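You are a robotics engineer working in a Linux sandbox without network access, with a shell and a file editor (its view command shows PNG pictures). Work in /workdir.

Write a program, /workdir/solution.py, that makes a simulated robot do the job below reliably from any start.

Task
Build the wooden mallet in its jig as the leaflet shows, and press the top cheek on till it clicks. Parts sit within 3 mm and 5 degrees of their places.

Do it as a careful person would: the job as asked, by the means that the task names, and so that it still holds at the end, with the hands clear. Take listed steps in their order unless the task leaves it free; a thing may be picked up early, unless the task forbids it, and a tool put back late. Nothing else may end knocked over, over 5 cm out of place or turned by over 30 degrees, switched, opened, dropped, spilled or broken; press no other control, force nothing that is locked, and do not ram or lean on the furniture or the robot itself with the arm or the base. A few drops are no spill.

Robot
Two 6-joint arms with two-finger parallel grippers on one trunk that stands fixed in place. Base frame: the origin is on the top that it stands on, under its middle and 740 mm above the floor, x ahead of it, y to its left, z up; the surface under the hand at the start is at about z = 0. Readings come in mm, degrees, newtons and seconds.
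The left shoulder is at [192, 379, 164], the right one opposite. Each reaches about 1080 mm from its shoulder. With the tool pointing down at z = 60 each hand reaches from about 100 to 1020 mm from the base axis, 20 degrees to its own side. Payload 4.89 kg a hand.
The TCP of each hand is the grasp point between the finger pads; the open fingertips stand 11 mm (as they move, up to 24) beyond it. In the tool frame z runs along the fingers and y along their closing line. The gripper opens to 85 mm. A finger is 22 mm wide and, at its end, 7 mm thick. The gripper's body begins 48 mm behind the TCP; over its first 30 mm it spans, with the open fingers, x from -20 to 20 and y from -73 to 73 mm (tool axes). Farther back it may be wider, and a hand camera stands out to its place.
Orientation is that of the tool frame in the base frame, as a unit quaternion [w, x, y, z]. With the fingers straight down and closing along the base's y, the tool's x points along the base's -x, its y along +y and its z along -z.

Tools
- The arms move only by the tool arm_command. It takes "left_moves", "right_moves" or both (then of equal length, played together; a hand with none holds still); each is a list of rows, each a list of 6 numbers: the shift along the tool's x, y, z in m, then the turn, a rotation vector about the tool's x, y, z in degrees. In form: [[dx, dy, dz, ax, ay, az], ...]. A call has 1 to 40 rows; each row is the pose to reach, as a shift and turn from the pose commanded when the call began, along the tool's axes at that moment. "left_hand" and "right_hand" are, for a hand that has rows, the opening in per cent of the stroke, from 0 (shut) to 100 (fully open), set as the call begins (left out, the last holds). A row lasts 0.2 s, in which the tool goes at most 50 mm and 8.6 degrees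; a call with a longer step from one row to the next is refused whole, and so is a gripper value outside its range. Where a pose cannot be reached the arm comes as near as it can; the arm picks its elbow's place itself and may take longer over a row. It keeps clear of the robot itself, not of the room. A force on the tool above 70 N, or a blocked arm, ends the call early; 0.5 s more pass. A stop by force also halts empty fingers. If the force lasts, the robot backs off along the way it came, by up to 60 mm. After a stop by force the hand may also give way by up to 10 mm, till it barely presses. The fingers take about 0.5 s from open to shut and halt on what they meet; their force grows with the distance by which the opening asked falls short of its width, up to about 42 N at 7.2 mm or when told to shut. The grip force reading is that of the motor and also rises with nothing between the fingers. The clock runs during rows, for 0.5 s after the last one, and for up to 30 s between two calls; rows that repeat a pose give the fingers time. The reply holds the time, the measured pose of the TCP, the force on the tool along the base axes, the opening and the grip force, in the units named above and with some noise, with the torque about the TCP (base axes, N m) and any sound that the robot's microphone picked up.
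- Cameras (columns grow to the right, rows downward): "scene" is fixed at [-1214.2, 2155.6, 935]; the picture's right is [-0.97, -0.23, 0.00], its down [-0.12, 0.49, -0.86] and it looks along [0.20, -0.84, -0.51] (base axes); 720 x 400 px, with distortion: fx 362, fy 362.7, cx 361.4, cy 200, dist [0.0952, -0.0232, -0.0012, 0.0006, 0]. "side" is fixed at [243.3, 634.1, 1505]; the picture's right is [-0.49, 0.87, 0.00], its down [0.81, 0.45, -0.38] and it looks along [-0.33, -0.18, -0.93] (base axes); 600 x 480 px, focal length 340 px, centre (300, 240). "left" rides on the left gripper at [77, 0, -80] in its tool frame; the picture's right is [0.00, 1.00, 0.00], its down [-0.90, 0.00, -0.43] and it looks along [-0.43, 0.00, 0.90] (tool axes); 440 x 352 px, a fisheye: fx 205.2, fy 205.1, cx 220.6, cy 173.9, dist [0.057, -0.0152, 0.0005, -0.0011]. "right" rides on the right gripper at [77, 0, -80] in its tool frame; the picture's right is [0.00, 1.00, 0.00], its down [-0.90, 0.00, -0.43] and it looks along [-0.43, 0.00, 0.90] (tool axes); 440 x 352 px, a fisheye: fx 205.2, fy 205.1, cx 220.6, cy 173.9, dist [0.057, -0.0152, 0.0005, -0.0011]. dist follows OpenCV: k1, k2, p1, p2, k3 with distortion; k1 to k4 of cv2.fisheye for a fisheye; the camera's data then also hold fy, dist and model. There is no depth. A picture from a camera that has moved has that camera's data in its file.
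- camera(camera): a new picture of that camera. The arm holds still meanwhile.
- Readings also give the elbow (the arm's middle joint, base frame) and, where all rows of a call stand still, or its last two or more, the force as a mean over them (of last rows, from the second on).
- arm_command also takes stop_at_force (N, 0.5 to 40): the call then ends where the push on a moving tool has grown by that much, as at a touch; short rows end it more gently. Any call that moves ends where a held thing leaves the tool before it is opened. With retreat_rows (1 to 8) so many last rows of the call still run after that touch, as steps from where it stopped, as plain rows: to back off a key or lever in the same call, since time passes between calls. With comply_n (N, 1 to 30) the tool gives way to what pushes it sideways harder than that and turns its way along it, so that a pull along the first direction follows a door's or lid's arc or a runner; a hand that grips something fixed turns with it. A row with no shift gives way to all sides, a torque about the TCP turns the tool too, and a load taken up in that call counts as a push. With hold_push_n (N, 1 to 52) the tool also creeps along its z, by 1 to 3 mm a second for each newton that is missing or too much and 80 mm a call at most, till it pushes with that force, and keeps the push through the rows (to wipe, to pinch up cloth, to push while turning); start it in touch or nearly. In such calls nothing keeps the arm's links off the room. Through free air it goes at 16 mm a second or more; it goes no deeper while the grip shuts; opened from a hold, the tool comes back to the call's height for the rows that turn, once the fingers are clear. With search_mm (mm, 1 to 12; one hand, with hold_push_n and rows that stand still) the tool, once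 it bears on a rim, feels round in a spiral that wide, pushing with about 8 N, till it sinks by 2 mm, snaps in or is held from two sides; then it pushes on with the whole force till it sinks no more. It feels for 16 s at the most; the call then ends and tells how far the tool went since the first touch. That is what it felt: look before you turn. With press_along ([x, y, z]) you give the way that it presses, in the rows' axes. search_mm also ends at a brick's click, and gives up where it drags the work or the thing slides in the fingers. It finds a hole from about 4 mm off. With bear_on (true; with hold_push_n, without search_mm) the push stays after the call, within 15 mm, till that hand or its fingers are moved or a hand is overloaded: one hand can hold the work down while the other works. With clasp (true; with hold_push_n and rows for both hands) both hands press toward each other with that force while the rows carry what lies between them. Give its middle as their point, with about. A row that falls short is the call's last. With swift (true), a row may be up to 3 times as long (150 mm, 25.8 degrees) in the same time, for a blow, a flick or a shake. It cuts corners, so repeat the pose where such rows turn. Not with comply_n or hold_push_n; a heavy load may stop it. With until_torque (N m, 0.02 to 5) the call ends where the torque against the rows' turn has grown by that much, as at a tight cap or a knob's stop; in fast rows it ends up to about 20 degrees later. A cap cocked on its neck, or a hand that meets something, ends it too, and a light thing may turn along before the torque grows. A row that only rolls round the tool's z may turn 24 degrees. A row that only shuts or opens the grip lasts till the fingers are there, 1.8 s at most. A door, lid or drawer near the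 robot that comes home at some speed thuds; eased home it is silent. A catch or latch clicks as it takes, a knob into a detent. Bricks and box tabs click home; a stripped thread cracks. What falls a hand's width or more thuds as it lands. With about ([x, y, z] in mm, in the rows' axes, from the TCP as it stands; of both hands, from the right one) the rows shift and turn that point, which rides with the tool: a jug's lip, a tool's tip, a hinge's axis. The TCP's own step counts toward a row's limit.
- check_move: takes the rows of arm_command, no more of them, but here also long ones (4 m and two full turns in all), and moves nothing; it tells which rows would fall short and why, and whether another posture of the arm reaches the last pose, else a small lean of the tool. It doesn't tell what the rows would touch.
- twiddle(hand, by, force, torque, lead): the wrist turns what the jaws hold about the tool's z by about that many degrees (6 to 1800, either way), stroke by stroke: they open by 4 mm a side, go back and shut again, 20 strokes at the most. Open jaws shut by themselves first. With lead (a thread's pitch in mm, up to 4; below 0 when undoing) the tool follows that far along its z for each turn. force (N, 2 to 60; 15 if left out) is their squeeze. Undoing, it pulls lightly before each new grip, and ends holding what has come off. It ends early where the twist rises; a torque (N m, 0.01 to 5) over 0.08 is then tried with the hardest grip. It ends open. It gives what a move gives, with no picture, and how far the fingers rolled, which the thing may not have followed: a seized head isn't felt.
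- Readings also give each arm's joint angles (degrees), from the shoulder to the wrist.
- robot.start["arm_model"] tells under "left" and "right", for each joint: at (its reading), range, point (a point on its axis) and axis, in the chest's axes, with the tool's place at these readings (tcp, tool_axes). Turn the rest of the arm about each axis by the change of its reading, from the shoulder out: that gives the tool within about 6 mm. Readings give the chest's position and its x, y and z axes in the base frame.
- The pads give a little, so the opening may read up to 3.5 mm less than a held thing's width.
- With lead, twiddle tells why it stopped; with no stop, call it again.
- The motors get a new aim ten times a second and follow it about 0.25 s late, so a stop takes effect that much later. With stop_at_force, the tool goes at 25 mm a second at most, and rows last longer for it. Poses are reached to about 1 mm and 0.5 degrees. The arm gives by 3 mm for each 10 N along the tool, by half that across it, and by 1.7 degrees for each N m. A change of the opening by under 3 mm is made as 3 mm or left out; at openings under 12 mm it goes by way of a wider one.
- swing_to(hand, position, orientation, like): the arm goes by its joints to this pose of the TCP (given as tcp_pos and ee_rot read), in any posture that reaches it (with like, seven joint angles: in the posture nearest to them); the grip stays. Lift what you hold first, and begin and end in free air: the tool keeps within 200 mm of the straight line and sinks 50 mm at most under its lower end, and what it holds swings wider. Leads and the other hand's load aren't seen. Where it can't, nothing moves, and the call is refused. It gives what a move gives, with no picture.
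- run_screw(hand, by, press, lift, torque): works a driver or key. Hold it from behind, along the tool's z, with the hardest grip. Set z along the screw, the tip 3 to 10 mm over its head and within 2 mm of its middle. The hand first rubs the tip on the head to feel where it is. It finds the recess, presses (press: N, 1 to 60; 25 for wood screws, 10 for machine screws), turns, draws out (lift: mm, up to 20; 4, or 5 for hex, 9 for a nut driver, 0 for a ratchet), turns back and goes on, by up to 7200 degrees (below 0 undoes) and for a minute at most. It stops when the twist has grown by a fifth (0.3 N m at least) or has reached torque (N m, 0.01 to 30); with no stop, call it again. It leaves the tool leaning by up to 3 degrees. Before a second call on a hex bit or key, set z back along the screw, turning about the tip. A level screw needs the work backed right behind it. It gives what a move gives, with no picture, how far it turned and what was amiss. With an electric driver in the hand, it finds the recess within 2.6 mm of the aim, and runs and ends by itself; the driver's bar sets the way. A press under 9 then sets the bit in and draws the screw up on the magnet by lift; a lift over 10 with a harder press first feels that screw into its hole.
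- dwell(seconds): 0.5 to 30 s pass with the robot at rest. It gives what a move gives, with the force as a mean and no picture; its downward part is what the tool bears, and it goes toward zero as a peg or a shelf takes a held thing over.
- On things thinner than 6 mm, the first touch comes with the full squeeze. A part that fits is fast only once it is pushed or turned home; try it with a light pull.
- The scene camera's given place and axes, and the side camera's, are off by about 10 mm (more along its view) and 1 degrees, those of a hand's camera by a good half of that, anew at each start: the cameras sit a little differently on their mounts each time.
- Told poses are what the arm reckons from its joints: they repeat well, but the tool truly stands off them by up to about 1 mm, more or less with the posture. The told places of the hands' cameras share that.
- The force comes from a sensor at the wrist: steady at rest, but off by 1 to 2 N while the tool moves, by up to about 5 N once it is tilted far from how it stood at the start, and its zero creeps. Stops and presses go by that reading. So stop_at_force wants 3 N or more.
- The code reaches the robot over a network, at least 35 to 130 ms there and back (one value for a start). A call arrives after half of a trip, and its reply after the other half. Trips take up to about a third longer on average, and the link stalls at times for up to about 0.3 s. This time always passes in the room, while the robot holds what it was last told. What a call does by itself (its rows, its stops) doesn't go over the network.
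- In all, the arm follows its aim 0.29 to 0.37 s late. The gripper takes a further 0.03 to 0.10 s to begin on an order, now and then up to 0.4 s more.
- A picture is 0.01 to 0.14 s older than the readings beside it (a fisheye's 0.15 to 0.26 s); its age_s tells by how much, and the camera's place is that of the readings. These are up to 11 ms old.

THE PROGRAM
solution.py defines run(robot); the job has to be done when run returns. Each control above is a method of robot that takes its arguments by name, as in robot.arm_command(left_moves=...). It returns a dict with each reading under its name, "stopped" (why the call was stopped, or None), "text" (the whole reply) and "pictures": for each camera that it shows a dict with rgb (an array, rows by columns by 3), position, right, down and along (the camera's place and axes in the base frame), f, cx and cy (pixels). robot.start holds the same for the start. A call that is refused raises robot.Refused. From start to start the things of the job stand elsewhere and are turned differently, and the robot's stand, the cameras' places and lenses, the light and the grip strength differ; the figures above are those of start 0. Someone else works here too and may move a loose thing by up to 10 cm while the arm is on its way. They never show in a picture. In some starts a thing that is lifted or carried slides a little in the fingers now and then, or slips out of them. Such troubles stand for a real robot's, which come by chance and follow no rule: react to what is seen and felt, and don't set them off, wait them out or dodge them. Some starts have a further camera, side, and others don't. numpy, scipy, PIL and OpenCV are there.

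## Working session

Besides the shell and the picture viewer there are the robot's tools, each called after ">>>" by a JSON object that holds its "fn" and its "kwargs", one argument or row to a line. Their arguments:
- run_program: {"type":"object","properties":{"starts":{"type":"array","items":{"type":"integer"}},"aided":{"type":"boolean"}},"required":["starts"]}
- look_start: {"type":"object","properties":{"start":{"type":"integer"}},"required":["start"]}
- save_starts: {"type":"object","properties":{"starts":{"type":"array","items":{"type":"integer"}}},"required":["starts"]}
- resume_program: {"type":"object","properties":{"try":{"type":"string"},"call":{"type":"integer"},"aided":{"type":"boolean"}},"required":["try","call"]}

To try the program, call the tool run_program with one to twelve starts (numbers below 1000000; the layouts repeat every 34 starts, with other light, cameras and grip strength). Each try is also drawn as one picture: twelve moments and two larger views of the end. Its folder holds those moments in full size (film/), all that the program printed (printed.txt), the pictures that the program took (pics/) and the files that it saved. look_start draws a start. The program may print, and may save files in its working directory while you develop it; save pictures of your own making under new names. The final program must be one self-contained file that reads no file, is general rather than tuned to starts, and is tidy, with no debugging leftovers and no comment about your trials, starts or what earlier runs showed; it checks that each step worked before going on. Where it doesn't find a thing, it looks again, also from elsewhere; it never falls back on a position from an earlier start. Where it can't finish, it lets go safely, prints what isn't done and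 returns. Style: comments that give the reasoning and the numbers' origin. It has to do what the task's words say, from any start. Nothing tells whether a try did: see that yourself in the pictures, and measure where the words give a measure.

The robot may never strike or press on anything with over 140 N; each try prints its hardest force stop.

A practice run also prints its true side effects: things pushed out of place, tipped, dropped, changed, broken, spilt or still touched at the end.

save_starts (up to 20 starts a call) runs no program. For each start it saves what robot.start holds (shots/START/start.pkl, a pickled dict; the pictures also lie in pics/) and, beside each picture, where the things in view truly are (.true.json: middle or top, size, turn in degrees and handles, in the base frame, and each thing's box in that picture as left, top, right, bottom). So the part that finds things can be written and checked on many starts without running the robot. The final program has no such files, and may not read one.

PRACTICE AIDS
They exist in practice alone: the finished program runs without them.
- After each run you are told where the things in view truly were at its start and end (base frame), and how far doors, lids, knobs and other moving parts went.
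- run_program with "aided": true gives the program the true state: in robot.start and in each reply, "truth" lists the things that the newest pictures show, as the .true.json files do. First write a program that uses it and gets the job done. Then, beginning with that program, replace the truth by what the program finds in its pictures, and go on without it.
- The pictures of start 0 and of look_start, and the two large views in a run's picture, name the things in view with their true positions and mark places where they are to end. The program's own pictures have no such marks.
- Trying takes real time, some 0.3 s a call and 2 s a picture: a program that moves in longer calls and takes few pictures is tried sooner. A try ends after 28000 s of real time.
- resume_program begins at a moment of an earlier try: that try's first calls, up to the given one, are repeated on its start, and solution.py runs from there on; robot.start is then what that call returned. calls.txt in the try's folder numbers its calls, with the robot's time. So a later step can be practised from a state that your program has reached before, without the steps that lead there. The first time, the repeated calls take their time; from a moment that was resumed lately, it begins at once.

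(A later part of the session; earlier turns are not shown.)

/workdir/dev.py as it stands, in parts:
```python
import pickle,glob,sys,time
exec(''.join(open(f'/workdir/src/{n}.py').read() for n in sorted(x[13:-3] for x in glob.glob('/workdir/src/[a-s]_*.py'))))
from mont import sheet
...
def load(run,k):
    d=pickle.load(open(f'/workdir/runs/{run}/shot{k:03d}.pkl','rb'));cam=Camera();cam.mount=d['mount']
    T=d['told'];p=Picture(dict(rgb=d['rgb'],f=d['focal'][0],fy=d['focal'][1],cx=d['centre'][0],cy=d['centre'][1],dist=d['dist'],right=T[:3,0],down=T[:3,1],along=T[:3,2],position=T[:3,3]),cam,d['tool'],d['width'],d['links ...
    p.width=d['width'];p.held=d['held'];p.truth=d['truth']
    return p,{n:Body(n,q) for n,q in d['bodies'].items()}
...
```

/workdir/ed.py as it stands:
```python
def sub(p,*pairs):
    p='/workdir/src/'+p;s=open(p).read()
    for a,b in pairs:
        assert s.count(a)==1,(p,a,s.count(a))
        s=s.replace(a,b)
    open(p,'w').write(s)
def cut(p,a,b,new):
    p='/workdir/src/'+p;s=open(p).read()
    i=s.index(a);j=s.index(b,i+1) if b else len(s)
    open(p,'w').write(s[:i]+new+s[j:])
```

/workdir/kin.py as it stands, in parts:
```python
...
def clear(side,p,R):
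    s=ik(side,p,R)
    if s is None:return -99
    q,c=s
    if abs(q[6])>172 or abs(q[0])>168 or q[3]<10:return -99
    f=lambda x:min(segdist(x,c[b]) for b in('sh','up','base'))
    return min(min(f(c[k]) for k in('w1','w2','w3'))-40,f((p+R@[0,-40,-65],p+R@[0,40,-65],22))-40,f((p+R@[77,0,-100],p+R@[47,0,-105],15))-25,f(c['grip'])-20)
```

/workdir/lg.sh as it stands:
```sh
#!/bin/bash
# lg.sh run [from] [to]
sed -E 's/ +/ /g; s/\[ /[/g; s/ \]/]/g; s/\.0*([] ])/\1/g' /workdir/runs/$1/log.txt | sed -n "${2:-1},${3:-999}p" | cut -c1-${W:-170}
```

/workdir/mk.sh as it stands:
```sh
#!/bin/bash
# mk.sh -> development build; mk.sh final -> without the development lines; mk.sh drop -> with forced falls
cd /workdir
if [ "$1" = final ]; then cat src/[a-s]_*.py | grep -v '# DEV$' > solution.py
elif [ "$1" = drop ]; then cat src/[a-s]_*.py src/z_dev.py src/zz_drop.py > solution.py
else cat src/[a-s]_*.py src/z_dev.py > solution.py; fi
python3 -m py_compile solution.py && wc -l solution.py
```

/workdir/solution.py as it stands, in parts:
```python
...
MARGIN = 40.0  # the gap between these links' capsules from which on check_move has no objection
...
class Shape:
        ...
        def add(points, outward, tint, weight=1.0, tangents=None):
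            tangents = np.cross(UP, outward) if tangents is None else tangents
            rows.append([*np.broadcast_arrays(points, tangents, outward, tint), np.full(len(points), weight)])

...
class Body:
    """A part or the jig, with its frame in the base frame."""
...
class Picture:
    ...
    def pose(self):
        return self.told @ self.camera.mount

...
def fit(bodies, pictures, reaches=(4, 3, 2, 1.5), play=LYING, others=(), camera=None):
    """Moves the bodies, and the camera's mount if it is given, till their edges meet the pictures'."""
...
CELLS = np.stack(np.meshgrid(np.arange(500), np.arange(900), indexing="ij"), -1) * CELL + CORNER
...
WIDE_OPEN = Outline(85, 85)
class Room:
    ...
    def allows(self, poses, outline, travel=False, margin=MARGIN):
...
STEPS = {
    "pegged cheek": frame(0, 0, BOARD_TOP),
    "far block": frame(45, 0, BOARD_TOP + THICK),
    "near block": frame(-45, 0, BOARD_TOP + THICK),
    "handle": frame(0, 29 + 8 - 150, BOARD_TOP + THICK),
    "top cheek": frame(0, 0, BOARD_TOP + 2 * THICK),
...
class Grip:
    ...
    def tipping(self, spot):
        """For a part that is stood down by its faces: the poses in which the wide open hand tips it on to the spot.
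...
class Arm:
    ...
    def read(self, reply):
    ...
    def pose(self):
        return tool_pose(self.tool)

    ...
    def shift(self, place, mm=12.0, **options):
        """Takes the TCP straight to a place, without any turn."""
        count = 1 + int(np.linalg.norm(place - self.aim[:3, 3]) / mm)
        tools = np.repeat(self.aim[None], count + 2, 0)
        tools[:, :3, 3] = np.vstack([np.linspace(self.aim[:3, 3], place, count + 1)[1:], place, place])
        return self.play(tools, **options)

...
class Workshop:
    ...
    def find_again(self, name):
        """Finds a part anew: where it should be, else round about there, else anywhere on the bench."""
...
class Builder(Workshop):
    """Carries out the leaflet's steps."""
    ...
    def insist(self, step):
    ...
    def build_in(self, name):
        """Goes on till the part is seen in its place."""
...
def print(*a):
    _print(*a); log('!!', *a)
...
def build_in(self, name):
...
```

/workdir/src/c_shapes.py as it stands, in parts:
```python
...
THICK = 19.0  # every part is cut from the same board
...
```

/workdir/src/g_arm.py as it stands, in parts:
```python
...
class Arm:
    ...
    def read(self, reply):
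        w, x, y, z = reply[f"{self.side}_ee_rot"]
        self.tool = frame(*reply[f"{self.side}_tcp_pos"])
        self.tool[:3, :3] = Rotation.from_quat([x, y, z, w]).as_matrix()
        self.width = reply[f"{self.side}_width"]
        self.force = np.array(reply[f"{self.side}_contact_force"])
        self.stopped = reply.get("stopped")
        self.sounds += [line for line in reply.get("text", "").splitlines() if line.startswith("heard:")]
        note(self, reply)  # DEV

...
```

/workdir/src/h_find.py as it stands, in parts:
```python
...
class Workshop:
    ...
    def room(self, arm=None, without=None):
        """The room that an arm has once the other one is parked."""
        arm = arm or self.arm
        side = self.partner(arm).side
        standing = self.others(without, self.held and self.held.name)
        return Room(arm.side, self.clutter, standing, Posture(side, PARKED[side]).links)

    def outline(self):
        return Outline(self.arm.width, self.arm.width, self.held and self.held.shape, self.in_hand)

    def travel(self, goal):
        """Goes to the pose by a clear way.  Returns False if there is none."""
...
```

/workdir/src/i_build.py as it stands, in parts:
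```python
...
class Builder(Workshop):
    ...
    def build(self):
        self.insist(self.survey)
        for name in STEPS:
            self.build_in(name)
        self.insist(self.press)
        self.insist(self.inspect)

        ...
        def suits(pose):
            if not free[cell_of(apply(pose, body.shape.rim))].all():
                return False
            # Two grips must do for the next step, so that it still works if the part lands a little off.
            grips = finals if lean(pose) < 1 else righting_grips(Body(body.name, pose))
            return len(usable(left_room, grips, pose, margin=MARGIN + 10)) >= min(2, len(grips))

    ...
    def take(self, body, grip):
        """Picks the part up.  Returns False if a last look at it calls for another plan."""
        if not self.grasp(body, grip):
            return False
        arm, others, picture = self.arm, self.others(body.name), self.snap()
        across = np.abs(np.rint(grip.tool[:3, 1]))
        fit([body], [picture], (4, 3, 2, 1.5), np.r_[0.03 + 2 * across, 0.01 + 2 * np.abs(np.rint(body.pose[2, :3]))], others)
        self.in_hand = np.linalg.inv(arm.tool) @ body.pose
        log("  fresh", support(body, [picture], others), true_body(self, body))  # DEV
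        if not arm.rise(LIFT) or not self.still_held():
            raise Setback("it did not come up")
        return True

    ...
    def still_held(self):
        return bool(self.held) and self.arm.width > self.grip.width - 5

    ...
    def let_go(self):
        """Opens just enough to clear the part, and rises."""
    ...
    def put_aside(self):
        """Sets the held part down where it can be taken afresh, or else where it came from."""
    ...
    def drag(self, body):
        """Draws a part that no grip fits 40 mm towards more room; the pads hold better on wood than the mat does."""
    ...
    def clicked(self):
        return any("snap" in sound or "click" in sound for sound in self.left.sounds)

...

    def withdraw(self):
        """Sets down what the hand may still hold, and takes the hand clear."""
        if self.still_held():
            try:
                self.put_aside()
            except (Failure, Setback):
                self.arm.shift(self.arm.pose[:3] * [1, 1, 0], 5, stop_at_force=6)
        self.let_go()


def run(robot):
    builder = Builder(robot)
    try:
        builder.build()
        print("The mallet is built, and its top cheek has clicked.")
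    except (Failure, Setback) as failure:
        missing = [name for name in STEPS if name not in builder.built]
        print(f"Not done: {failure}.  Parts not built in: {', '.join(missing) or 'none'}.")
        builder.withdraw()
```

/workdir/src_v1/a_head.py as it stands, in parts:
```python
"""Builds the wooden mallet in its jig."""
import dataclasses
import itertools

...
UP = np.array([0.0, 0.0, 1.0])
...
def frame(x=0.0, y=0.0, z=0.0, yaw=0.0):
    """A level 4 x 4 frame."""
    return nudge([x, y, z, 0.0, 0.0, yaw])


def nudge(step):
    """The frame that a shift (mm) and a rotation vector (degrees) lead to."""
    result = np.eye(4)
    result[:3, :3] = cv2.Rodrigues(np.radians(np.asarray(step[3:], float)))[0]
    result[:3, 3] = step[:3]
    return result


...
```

```bash
cd /workdir && cat > hook.py <<'E'
"""hook.py RUN SHOT: appends to solution.py a start-up that takes the state from a saved shot (development only)."""
import sys,pickle,numpy as np,zlib,base64
run,k=sys.argv[1],int(sys.argv[2])
d=pickle.load(open(f'runs/{run}/shot{k:03d}.pkl','rb'))
cl=np.load(f'runs/{run}/clutter.npy').astype(np.float16)
st=dict(bodies={n:q.tolist() for n,q in d['bodies'].items()},mount=d['mount'].tolist(),built=d['built'])
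for a in sys.argv[3:]:
    n,f=a.split('=');st['bodies'][n]=np.load(f).tolist()
open('solution.py','a').write(f'''
import zlib, base64
_ST={st!r}
_CL={base64.b64encode(zlib.compress(cl.tobytes(),9))!r}
def _build(self):
    self.bodies={{n:Body(n,np.array(q)) for n,q in _ST['bodies'].items()}}
    self.left.camera.mount=np.array(_ST['mount']);self.left.camera.calibrated=True
    self.built=list(_ST['built'])
    self.clutter=np.frombuffer(zlib.decompress(base64.b64decode(_CL)),np.float16).reshape(CELLS.shape[:2]).astype(np.float32)
    np.save("clutter.npy", self.clutter.astype(np.float16))
    for name in STEPS:
        if name not in self.built: self.build_in(name)
    self.insist(self.press)
    self.insist(self.inspect)
Builder.build=_build
''')
E
./mk.sh && python3 hook.py 021_start84 68 "near block=/tmp/pose84.npy" && wc -c solution.py
```

```text
1917 solution.py
109896 solution.py
```

>>> {"fn": "resume_program", "kwargs": {
  "try": "021_start84",
  "call": 211,
  "aided": true
}}

```text
start 84: the program ran to its end; ended at 944 s after 242 calls; force stops 0; side effects: none; picture: runs/022_start84/film.png
truly, at the start (base frame, mm): pegged mallet cheek middle [209.0, 628.0, 25.0], turned 170.0 degrees; mallet core block middle [489.0, 635.0, 10.0], turned 153.0 degrees; mallet core block middle [393.0, 86.0, 10.0], turned -96.0 degrees; mallet handle middle [401.0, 373.0, 9.0], turned -92.0 degrees; smooth mallet cheek middle [233.0, 109.0, 10.0], turned -23.0 degrees; new sanding sleeve middle [260.0, -25.0, 38.0], turned -90.0 degrees; mallet leaflet middle [573.0, 342.0, 133.0], turned -81.0 degrees; spindle knob middle [290.0, -345.0, 166.0], turned -90.0 degrees; drum washer middle [290.0, -345.0, 149.0], turned -90.0 degrees
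truly, at the end (base frame, mm): pegged mallet cheek middle [273.0, 465.0, 37.0], turned -90.0 degrees; mallet core block middle [312.0, 465.0, 41.0], turned -90.0 degrees; mallet core block middle [233.0, 465.0, 41.0], turned -90.0 degrees; mallet handle middle [273.0, 352.0, 40.0], turned -90.0 degrees; smooth mallet cheek middle [273.0, 465.0, 60.0], turned 90.0 degrees; spindle knob middle [290.0, -345.0, 166.0], turned -90.0 degrees; mallet leaflet middle [582.0, 342.0, 133.0], turned -83.0 degrees; drum washer middle [290.0, -345.0, 149.0], turned -90.0 degrees; worn sanding sleeve middle [290.0, -345.0, 106.0], turned -90.0 degrees; sander leaflet middle [599.0, -345.0, 133.0], turned -90.0 degrees; spindle sanding machine middle [291.0, -345.0, 85.0], turned -90.0 degrees
The mallet is built, and its top cheek has clicked.
```

```bash
cd /workdir && W=170 ./lg.sh 022_start84 1 60
```

```text
 misfit near block [215.64 -42.57 3.4 121.74 60.54 26.15]
drag [-15.31 -36.96 0]
touch [0 0 0] [-0.23 0.03 9.32 0.23 0.34 -0.34] [0.5 0.1 0.5]
drag from [451.7 422.6 67.1 0.23 0.23 -0.34] [-1.3 -0.1 6.4]
drag to [435.8 385.9 64.5 0.23 0.34 -0.23] [0.5 0.1 0.4]
[0][1] again 0.21 2
[2][3][4] wide 0.85 [452.54 416.79 24.12] 151.32
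[5][6][7] found 0.92 [445.24 414.07 32.02] -127.28 151.32 true [-0.3 -0.6 -0.2] tilt 29
 misfit near block [217.84 -50.53 1.03 138.33 70.65 23.83]
drag [-0 -40 0]
touch [0 0 0] [-0.39 0.1 -3.97 0 0.11 -0.23] [0 -0.5 1]
drag from [452.2 417.2 50 0 0.11 -0.23] [0 -0.2 0.9]
drag to [452 377.1 49.7 0 0.11 -0.23] [-0.1 0.3 0.5]
[8][9] again 0.14 2
[10][11][12] wide 0.93 [447.19 402.82 9.5] 180.0
[13][14][15] found 0.97 [441.97 400.47 19] -156.7 180 true [-0.3 -0.3 -0.5] tilt 0
 misfit near block [214.58 -64.13 -11.99 176.27 36.43 -0]
near block relay left [-0.29 -0 -17.17 -180 165 0] [441.71 400.36 36.17 23.3 -15 0] 72 [395 575 0] -180.0
[16] over 0.96 [-0.13 0.2 -0.26 -0.2 -0.29 -0.01]
 gripped 0.1 [-0.3 -0.1 -0.2] [-0.82 -0.02 0.57 -0.24 0.16 -0.31]
[17] fresh 0.96 true [-0.1 -0.6 -0.3] tilt 0
 way [441 401 102 23 -15 -1] [369 543 123 158 -13 -0] [396 574 126 180 -15 -0] [396 575 62 180 -15 -0]
[18] hold 0.96 [-0.15 -0.28 0.35 0.12 -0.2 -0] true [0 0.4 1] tilt 0
[19][20] again 0.92 2
 found 0.92 [394.72 573.84 19] 0.28 180 true [-0.2 1.2 -0.5] tilt 0
 misfit near block [167.18 109.19 -12.01 -0.51 180 -0.01]
near block relay left [5.9 8.31 -8.33 90 155 -0] [388.78 582.12 27.33 -89.72 -25 0] 74.2 [370 600 0] -0.0
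[21] over 0.97 [-0.24 0.68 -0.23 0.43 0.33 0.09]
 gripped -0.5 [0.3 0.5 1.1] [0.32 0.12 0.17 0.03 0.18 -0.14]
[22] fresh 0.78 true [-0.2 -0.3 -0.2] tilt 0
 way [389 583 53 -90 -25 -0] [370 576 65 80 60 -1] [374 579 63 90 65 -1] [374 579 63 90 65 -1]
[23] hold 0.95 [0.2 0.06 0.49 -0.52 0.02 -0.01] true [-0.6 0.1 0.3] tilt 91
[24][25] again 0.89 2
 found 0.89 [369.32 570.05 29.82] 171.82 90.29 true [-0.2 -0.8 -0.5] tilt 90
 misfit near block [141.79 105.38 -1.19 90.29 -0.29 -0.23]
near block relay left [5.9 35.32 9.5 -0 0 -90] [375.13 560.33 65.09 -0.38 -0.04 0.29] 43 [370 575 0] 160.0
[26] over 0.96 [-0.01 -0.19 -0.13 -0.04 0.5 0.13]
 gripped -0.1 [-0.3 -0.5 1] [-0.23 0.06 0.38 0.1 0.17 0.09]
[27] fresh 0.9 true [-0.1 -0.6 -1.1] tilt 90
 way [375 560 90 0 -0 0] [377 612 90 161 0 0] [377 612 90 161 0 0]
[28] hold 0.96 [-0.08 -0.45 -0.46 -0.17 0.02 -0.26] true [-0 -0.8 -0.5] tilt 90
[29][30] again 0.91 2
 found 0.91 [372.38 578.64 0] 163.44 0 true [-0.1 -0.7 0.5] tilt 180
 misfit near block [144.84 113.97 -31.01 -0 0.01 163.49]
near block direct [9.21 0 25.56 -0 20 0] 72.0
[31] mark pegged cheek 0.88 [272.91 464.5 12] 0.01
[32] over 0.93 [-0.23 -0.77 0 0 -0 -0.14]
 gripped 0.1 [0.3 0 -0.1] [0.1 -0.06 0.24 -0.24 0.04 0.04]
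[33] fresh 0.92 true [0.2 0.2 0.5] tilt 180
[34] hold 0.86 [-0.34 0.31 0.19 0.06 0.57 -0.12] true [0 0.3 0] tilt 180
 way [364 582 51 163 20 -0] [329 526 119 76 23 0] [237 465 112 -0 20 0] [237 465 112 -0 20 0]
[35] hold 0.92 [-0.15 -0.04 0.39 0.05 0.65 -0.03] true [-0.3 0.7 0.4] tilt 180
[36] hold 0.95 [-0.12 -0.25 0.81 0.06 0.28 -0.03] true [0.1 -0.3 -0.1] tilt 180
 down [-0.32 -0.2 -0.1] [0.22 0.11 0.07]
[37][38] again 0.96 2
 found 0.96 [227.79 463.96 31] 0.13 0 true [0.3 1 0.5] tilt 180
 misfit near block [0.34 -0.82 -0 -0 -0 0.18]
 misfit handle [129.11 20.87 -30.99 -0 -0 -1.86]
handle direct [-0 -7.46 29.32 -90 25 0] 42.85
[39] mark far block 0.97 [317.66 464.04 31] 0.34
```

```bash
cd /workdir && cat > /tmp/e.py <<'E'
from ed import *
cut('i_build.py','    def withdraw(self):',None,'''    def withdraw(self):
        """Sets down what the hand may still hold, and takes the hand clear."""
        with contextlib.suppress(Failure, Setback):
            if self.still_held():
                self.put_aside()
        with contextlib.suppress(Setback):
            if self.still_held():  # there is no way to a free spot, so it goes down where it is
                self.arm.shift(self.arm.pose[:3] * [1, 1, 0], 5, stop_at_force=6)
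            self.let_go()


def run(robot):
    builder = Builder(robot)
    try:
        builder.build()
        print("The mallet is built, and its top cheek has clicked.")
    except (Failure, Setback) as failure:
        missing = [name for name in STEPS if name not in builder.built]
        print(f"Not done: {failure}.  Parts not built in: {', '.join(missing) or 'none'}.")
        builder.withdraw()
''')
sub('a_head.py',('import dataclasses\n','import contextlib\nimport dataclasses\n'))
E
./py /tmp/e.py && ./mk.sh && cat >> solution.py <<'E'
def _build(self):
    self.insist(self.survey)
    for name in STEPS:
        self.find_again(name); b=self.bodies[name]; before=b.centre
        try: self.drag(b)
        except Setback as s: print(name, s)
        self.find_again(name); print(name, 'moved', self.bodies[name].centre-before)
Builder.build=_build
E
```

```text
1919 solution.py
```

>>> {"fn": "run_program", "kwargs": {
  "starts": [84,73],
  "aided": true
}}

```text
start 84: the program ran to its end; ended at 249 s after 114 calls; force stops 0; side effects: none; picture: runs/023_start84/film.png
truly, at the start (base frame, mm): pegged mallet cheek middle [209.0, 628.0, 25.0], turned 170.0 degrees; mallet core block middle [489.0, 635.0, 10.0], turned 153.0 degrees; mallet core block middle [393.0, 86.0, 10.0], turned -96.0 degrees; mallet handle middle [401.0, 373.0, 9.0], turned -92.0 degrees; smooth mallet cheek middle [233.0, 109.0, 10.0], turned -23.0 degrees; new sanding sleeve middle [260.0, -25.0, 38.0], turned -90.0 degrees; mallet leaflet middle [573.0, 342.0, 133.0], turned -81.0 degrees; spindle knob middle [290.0, -345.0, 166.0], turned -90.0 degrees; drum washer middle [290.0, -345.0, 149.0], turned -90.0 degrees
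truly, at the end (base frame, mm): pegged mallet cheek middle [208.0, 666.0, 25.0], turned 170.0 degrees; mallet core block middle [488.0, 674.0, 10.0], turned 153.0 degrees; mallet core block middle [407.0, 53.0, 10.0], turned -96.0 degrees; mallet handle middle [416.0, 337.0, 9.0], turned -92.0 degrees; smooth mallet cheek middle [202.0, 96.0, 10.0], turned -22.0 degrees; new sanding sleeve middle [260.0, -25.0, 38.0], turned -90.0 degrees; spindle knob middle [290.0, -345.0, 166.0], turned -90.0 degrees; drum washer middle [290.0, -345.0, 149.0], turned -90.0 degrees; worn sanding sleeve middle [290.0, -345.0, 106.0], turned -90.0 degrees; sander leaflet middle [599.0, -345.0, 133.0], turned -90.0 degrees; spindle sanding machine middle [291.0, -345.0, 85.0], turned -90.0 degrees
pegged cheek moved [-0.28 37.28 -0.  ]
far block moved [-0.32 38.7   0.  ]
near block moved [ 14.25 -33.73   0.  ]
handle moved [ 15.44 -36.31  -0.  ]
top cheek moved [-30.6  -13.06   0.  ]
The mallet is built, and its top cheek has clicked.

start 73: the program ran to its end; ended at 228 s after 108 calls; force stops 0; side effects: none; picture: runs/023_start73/film.png
truly, at the start (base frame, mm): pegged mallet cheek middle [63.0, 638.0, 25.0], turned 97.0 degrees; mallet core block middle [325.0, 735.0, 10.0], turned -59.0 degrees; mallet core block middle [417.0, 224.0, 10.0], turned -118.0 degrees; mallet handle middle [438.0, 450.0, 9.0], turned -94.0 degrees; smooth mallet cheek middle [293.0, 210.0, 10.0], turned 13.0 degrees; new sanding sleeve middle [260.0, 75.0, 38.0], turned -90.0 degrees; mallet leaflet middle [592.0, 408.0, 133.0], turned -91.0 degrees; spindle knob middle [290.0, -245.0, 166.0], turned -90.0 degrees; drum washer middle [290.0, -245.0, 149.0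], turned -90.0 degrees; sander leaflet middle [599.0, -245.0, 133.0], turned -90.0 degrees; worn sanding sleeve middle [290.0, -245.0, 106.0], turned -90.0 degrees; spindle sanding machine middle [291.0, -245.0, 85.0], turned -90.0 degrees
truly, at the end (base frame, mm): pegged mallet cheek middle [77.0, 674.0, 25.0], turned 100.0 degrees; mallet core block middle [325.0, 773.0, 10.0], turned -59.0 degrees; mallet core block middle [416.0, 184.0, 10.0], turned -118.0 degrees; mallet handle middle [424.0, 486.0, 9.0], turned -94.0 degrees; smooth mallet cheek middle [267.0, 185.0, 10.0], turned 14.0 degrees; new sanding sleeve middle [260.0, 75.0, 38.0], turned -90.0 degrees; spindle knob middle [290.0, -245.0, 166.0], turned -90.0 degrees; drum washer middle [290.0, -245.0, 149.0], turned -90.0 degrees; worn sanding sleeve middle [290.0, -245.0, 106.0], turned -90.0 degrees; sander leaflet middle [599.0, -245.0, 133.0], turned -90.0 degrees; mallet leaflet middle [592.0, 408.0, 133.0], turned -91.0 degrees; spindle sanding machine middle [291.0, -245.0, 85.0], turned -90.0 degrees
pegged cheek moved [13.79 35.82 -0.01]
far block moved [ 0.26 37.92  0.  ]
near block moved [ -0.14 -39.75   0.  ]
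handle moved [-14.07  36.68   0.  ]
top cheek moved [-25.84 -25.1    0.  ]
The mallet is built, and its top cheek has clicked.
```

```bash
cd /workdir && W=170 ./lg.sh 021_start73 | grep -n -B1 -A1 "misfit handle" | tail -24; echo; W=170 ./lg.sh 021_start81 | grep -n -B6 -A8 "neither" | cut -c1-170 | head -50
```

```text
178-[146][147][148] found 0.78 [210 710.59 -0] -27.78 0 true [-1.1 -0.1 -0.5] tilt 180
179: misfit handle [-63.03 258.37 -31.02 -0 -0 -27.7]
180-handle direct [0 8.92 29.2 90 30 0] 42.85
--
192- found 0.88 [272.48 451.18 31] -0.19 0 true [-0.5 -0.2 -0.5] tilt 180
193: misfit handle [-0.19 -0.95 0.01 -0.01 -0 -0.12]
194-[157][158] again 0.76 2
--
215- found 0.89 [272.86 453.33 31] 0.08 0 true [-0.9 -0.3 -0.5] tilt 180
216: misfit handle [0.18 1.19 0.01 -0.01 -0 0.16]
217: misfit handle [0.18 1.19 0.01 -0.01 -0 0.16]
218-top cheek direct [3.41 0 25.17 -0 15 0] 72.0
--
236- found 0.87 [272.87 453.67 31] 0.04 0 true [-0.9 0.3 -0.5] tilt 180
237: misfit handle [0.19 1.54 0.01 -0.01 -0 0.12]
238-[186][187] again 0.82 2

119- way [134 170 50 -93 20 -0] [242 198 81 -87 23 -0] [440 431 130 -66 29 0] [440 431 130 -66 29 0]
120-DROPPED top cheek [439.87 431.07 130 -66.19 29.17 0] -39.98
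121-[91][92] again 0.43 2
122-[93][94][95] wide 0.97 [431.34 438.62 9.5] 0.0
123- found 0.97 [431.34 438.62 0] 85.36 0 true [0.4 -0.6 0.5] tilt 0
124- misfit top cheek [159.02 -126.21 -49.98 -0.01 0 85.35]
125:!! top cheek: neither hand can get at it
126-[96][97] again 0.96 2
127- found 0.96 [431.4 438.6 0] 85.34 0 true [0.4 -0.6 0.5] tilt 0
128- misfit top cheek [159.07 -126.24 -49.98 -0.01 0 85.33]
129:!! top cheek: neither hand can get at it
130-[98][99] again 0.96 2
131- found 0.96 [431.18 438.83 0] -94.62 0 true [-0.2 0.8 0.5] tilt 0
132- misfit top cheek [-158.86 126.01 -49.98 0.01 -0 85.37]
133-top cheek relay left [-2.54 0 35.34 180 8 0] [431.39 441.36 35.34 85.38 8 -0] 66 [420 475 0] -100.0
134-[100] over 0.97 [0.03 0.62 0 -0 0 -0.07]
135- gripped 0 [-0.1 0 0.3] [0.1 -0.18 0.06 -0.04 -0.04 0.16]
136-[101] fresh 0.96 true [-0.3 0.2 0.5] tilt 0
137- way [432 441 84 85 8 0] [421 477 60 80 8 0] [421 477 60 80 8 0]
```

```bash
cd /workdir && ./mk.sh final && awk 'length>120{print FILENAME":"FNR": "length": "$0}' solution.py; python3 -m pyflakes solution.py 2>&1 | head; python3 -m pycodestyle --max-line-length=120 solution.py 2>&1 | head; python3 - <<'E'
import ast,re
s=open('/workdir/solution.py').read();t=ast.parse(s)
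names=set()
for n in ast.walk(t):
    if isinstance(n,(ast.FunctionDef,ast.ClassDef)):names.add(n.name)
    if isinstance(n,ast.Name) and isinstance(n.ctx,ast.Store):names.add(n.id)
    if isinstance(n,ast.Attribute) and isinstance(n.ctx,ast.Store):names.add(n.attr)
    if isinstance(n,ast.arg):names.add(n.arg)
for n in sorted(names):
    if len(re.findall(r'\b'+n+r'\b',s))<2:print('once',n)
# unused locals
for f in ast.walk(t):
    if isinstance(f,ast.FunctionDef):
        st={n.id for n in ast.walk(f) if isinstance(n,ast.Name) and isinstance(n.ctx,ast.Store)}|{a.arg for a in f.args.args}
        ld={n.id for n in ast.walk(f) if isinstance(n,ast.Name) and isinstance(n.ctx,ast.Load)}
        if st-ld-{'_','self'}:print(f.name,st-ld-{'_','self'})
at={n.attr for n in ast.walk(t) if isinstance(n,ast.Attribute) and isinstance(n.ctx,ast.Store)}-{n.attr for n in ast.walk(t) if isinstance(n,ast.Attribute) and isinstance(n.ctx,ast.Load)}
print(at)
E
```

```text
1854 solution.py
solution.py:295: 123:         """A few points on each of a part's twelve edges, from its middle, and the normals of the faces that meet there."""
solution.py:296: 127:         rows = [(corner + THICK / 2 * UP, np.sign(corner) * [1, 0, 0], np.sign(corner) * [0, 1, 0]) for corner in self.corners]
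solution.py:301: 126:                 rows += [(self.rim[index], UP, self.outward[index]), (self.rim[index] - THICK * UP, -UP, self.outward[index])]
solution.py:369: 125:         twins = [Body(self.name, self.pose @ middle @ nudge([0, 0, 0, 0, flip, 0]) @ frame(yaw=spin) @ np.linalg.inv(middle))
solution.py:1304: 121:         changes = itertools.product((1, 1.2, 1.5, 1.9), (0, 20, -20, 45, -45, 75, -75, 110, -110), (0, 15, -15, -25, 30))
solution.py:1312: 121:             if any(self.travel(pose) for pose in poses[self.room().allows(poses, self.outline(), True, MARGIN + 2)][:6]):
solution.py:1596: 123:                 if suits(spot @ grip.stance) and (grip.width != THICK or room.allows(grip.tipping(spot), WIDE_OPEN).all()):
solution.py:1656: 126:         fit([body], [picture], (4, 3, 2, 1.5), np.r_[0.03 + 2 * across, 0.01 + 2 * np.abs(np.rint(body.pose[2, :3]))], others)
python3.13: No module named pyflakes
python3.13: No module named pycodestyle
candidates {'row'}
{'force'}
```

```bash
cd /workdir && cat > /tmp/e.py <<'E'
from ed import *
sub('a_head.py',('''"""Builds the wooden mallet in its jig."""
''','''"""Builds the wooden mallet in its jig, as its leaflet shows, and presses the top cheek on till it clicks.

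The left hand's camera surveys the bench.  The jig and the five parts are found by fitting the edges of their
known shapes to its pictures, and whatever else is not mat counts as an obstacle.  Each part is then taken, watched
in the fingers, lowered into its place by touch, and looked at again before the next one is fetched.  A part that
is not where it was is sought anew; one that lies badly is first righted, or moved to where it can be gripped.

Lengths are in mm, angles in degrees and forces in N.  Frames are 4 x 4 matrices, in the robot's base frame unless
something else is said.
"""
'''))
sub('c_shapes.py',
('''        """A few points on each of a part's twelve edges, from its middle, and the normals of the faces that meet there."""
        rows = [(corner + THICK / 2 * UP, np.sign(corner) * [1, 0, 0], np.sign(corner) * [0, 1, 0]) for corner in self.corners]
''','''        """A few points on a part's twelve edges, from its middle, and the normals of the faces that meet there."""
        rows = [(corner + THICK / 2 * UP, *np.diag(np.sign(corner))[:2]) for corner in self.corners]
'''),
('''                rows += [(self.rim[index], UP, self.outward[index]), (self.rim[index] - THICK * UP, -UP, self.outward[index])]
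''','''                spot, side = self.rim[index], self.outward[index]
                rows += [(spot, UP, side), (spot - THICK * UP, -UP, side)]
'''),
('''        twins = [Body(self.name, self.pose @ middle @ nudge([0, 0, 0, 0, flip, 0]) @ frame(yaw=spin) @ np.linalg.inv(middle))
                 for flip in (0, 180) for spin in spins]
''','''        turns = [nudge([0, 0, 0, 0, flip, 0]) @ frame(yaw=spin) for flip in (0, 180) for spin in spins]
        twins = [Body(self.name, self.pose @ middle @ turn @ np.linalg.inv(middle)) for turn in turns]
'''))
sub('h_find.py',
('''        changes = itertools.product((1, 1.2, 1.5, 1.9), (0, 20, -20, 45, -45, 75, -75, 110, -110), (0, 15, -15, -25, 30))
''','''        # Farther off, turned, or tilted; the smallest changes are tried first.
        changes = itertools.product((1, 1.2, 1.5, 1.9), (0, 20, -20, 45, -45, 75, -75, 110, -110),
                                    (0, 15, -15, -25, 30))
'''),
('''            if any(self.travel(pose) for pose in poses[self.room().allows(poses, self.outline(), True, MARGIN + 2)][:6]):
''','''            clear = self.room().allows(poses, self.outline(), True, MARGIN + 2)
            if any(self.travel(pose) for pose in poses[clear][:6]):
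'''))
sub('i_build.py',
('''                if suits(spot @ grip.stance) and (grip.width != THICK or room.allows(grip.tipping(spot), WIDE_OPEN).all()):
''','''                can_tip = grip.width != THICK or room.allows(grip.tipping(spot), WIDE_OPEN).all()
                if can_tip and suits(spot @ grip.stance):
'''),
('''        across = np.abs(np.rint(grip.tool[:3, 1]))
        fit([body], [picture], (4, 3, 2, 1.5), np.r_[0.03 + 2 * across, 0.01 + 2 * np.abs(np.rint(body.pose[2, :3]))], others)
''','''        # The shutting fingers can only have pushed the part along their closing line, and turned it on the spot.
        across, upright = np.abs(np.rint([grip.tool[:3, 1], body.pose[2, :3]]))
        fit([body], [picture], (4, 3, 2, 1.5), np.r_[0.03 + 2 * across, 0.01 + 2 * upright], others)
'''))
sub('g_arm.py',('''_contact_force"])
''','''_contact_force"])  # DEV
'''))
import glob,re
for f in sorted(glob.glob('/workdir/src/[a-s]_*.py')):
    s=open(f).read().strip('\n')+'\n'
    open(f,'w').write(s if 'a_head' in f else '\n\n'+s)
E
./py /tmp/e.py && ./mk.sh final && awk 'length>120{print FILENAME":"FNR": "length": "$0}' solution.py; grep -n -B3 "^# -----" solution.py | cut -c1-60 | head -50; ./mk.sh
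```

```text
1870 solution.py
64-    return np.degrees(np.arccos(np.clip(transform[2, 2], 
65-
66-
67:# -------------------------------------------------------
--
183-        return points @ self.tools[:, :3, :3].transpose(
184-
185-
186:# ------------------------------------------------------
--
384-        return [twin for twin in twins if self.name != "
385-
386-
387:# ------------------------------------------------------
--
816-            for name in names for guess in top.candidate
817-
818-
819:# ------------------------------------------------------
--
1004-        return poses
1005-
1006-
1007:# -----------------------------------------------------
--
1157-    return [head @ STEPS[name] @ frame(yaw=turn) for tu
1158-
1159-
1160:# -----------------------------------------------------
--
1233-        return Picture(reply["pictures"][self.side], se
1234-
1235-
1236:# -----------------------------------------------------
--
1459-        return name in self.bodies
1460-
1461-
1462:# -----------------------------------------------------
1936 solution.py
```

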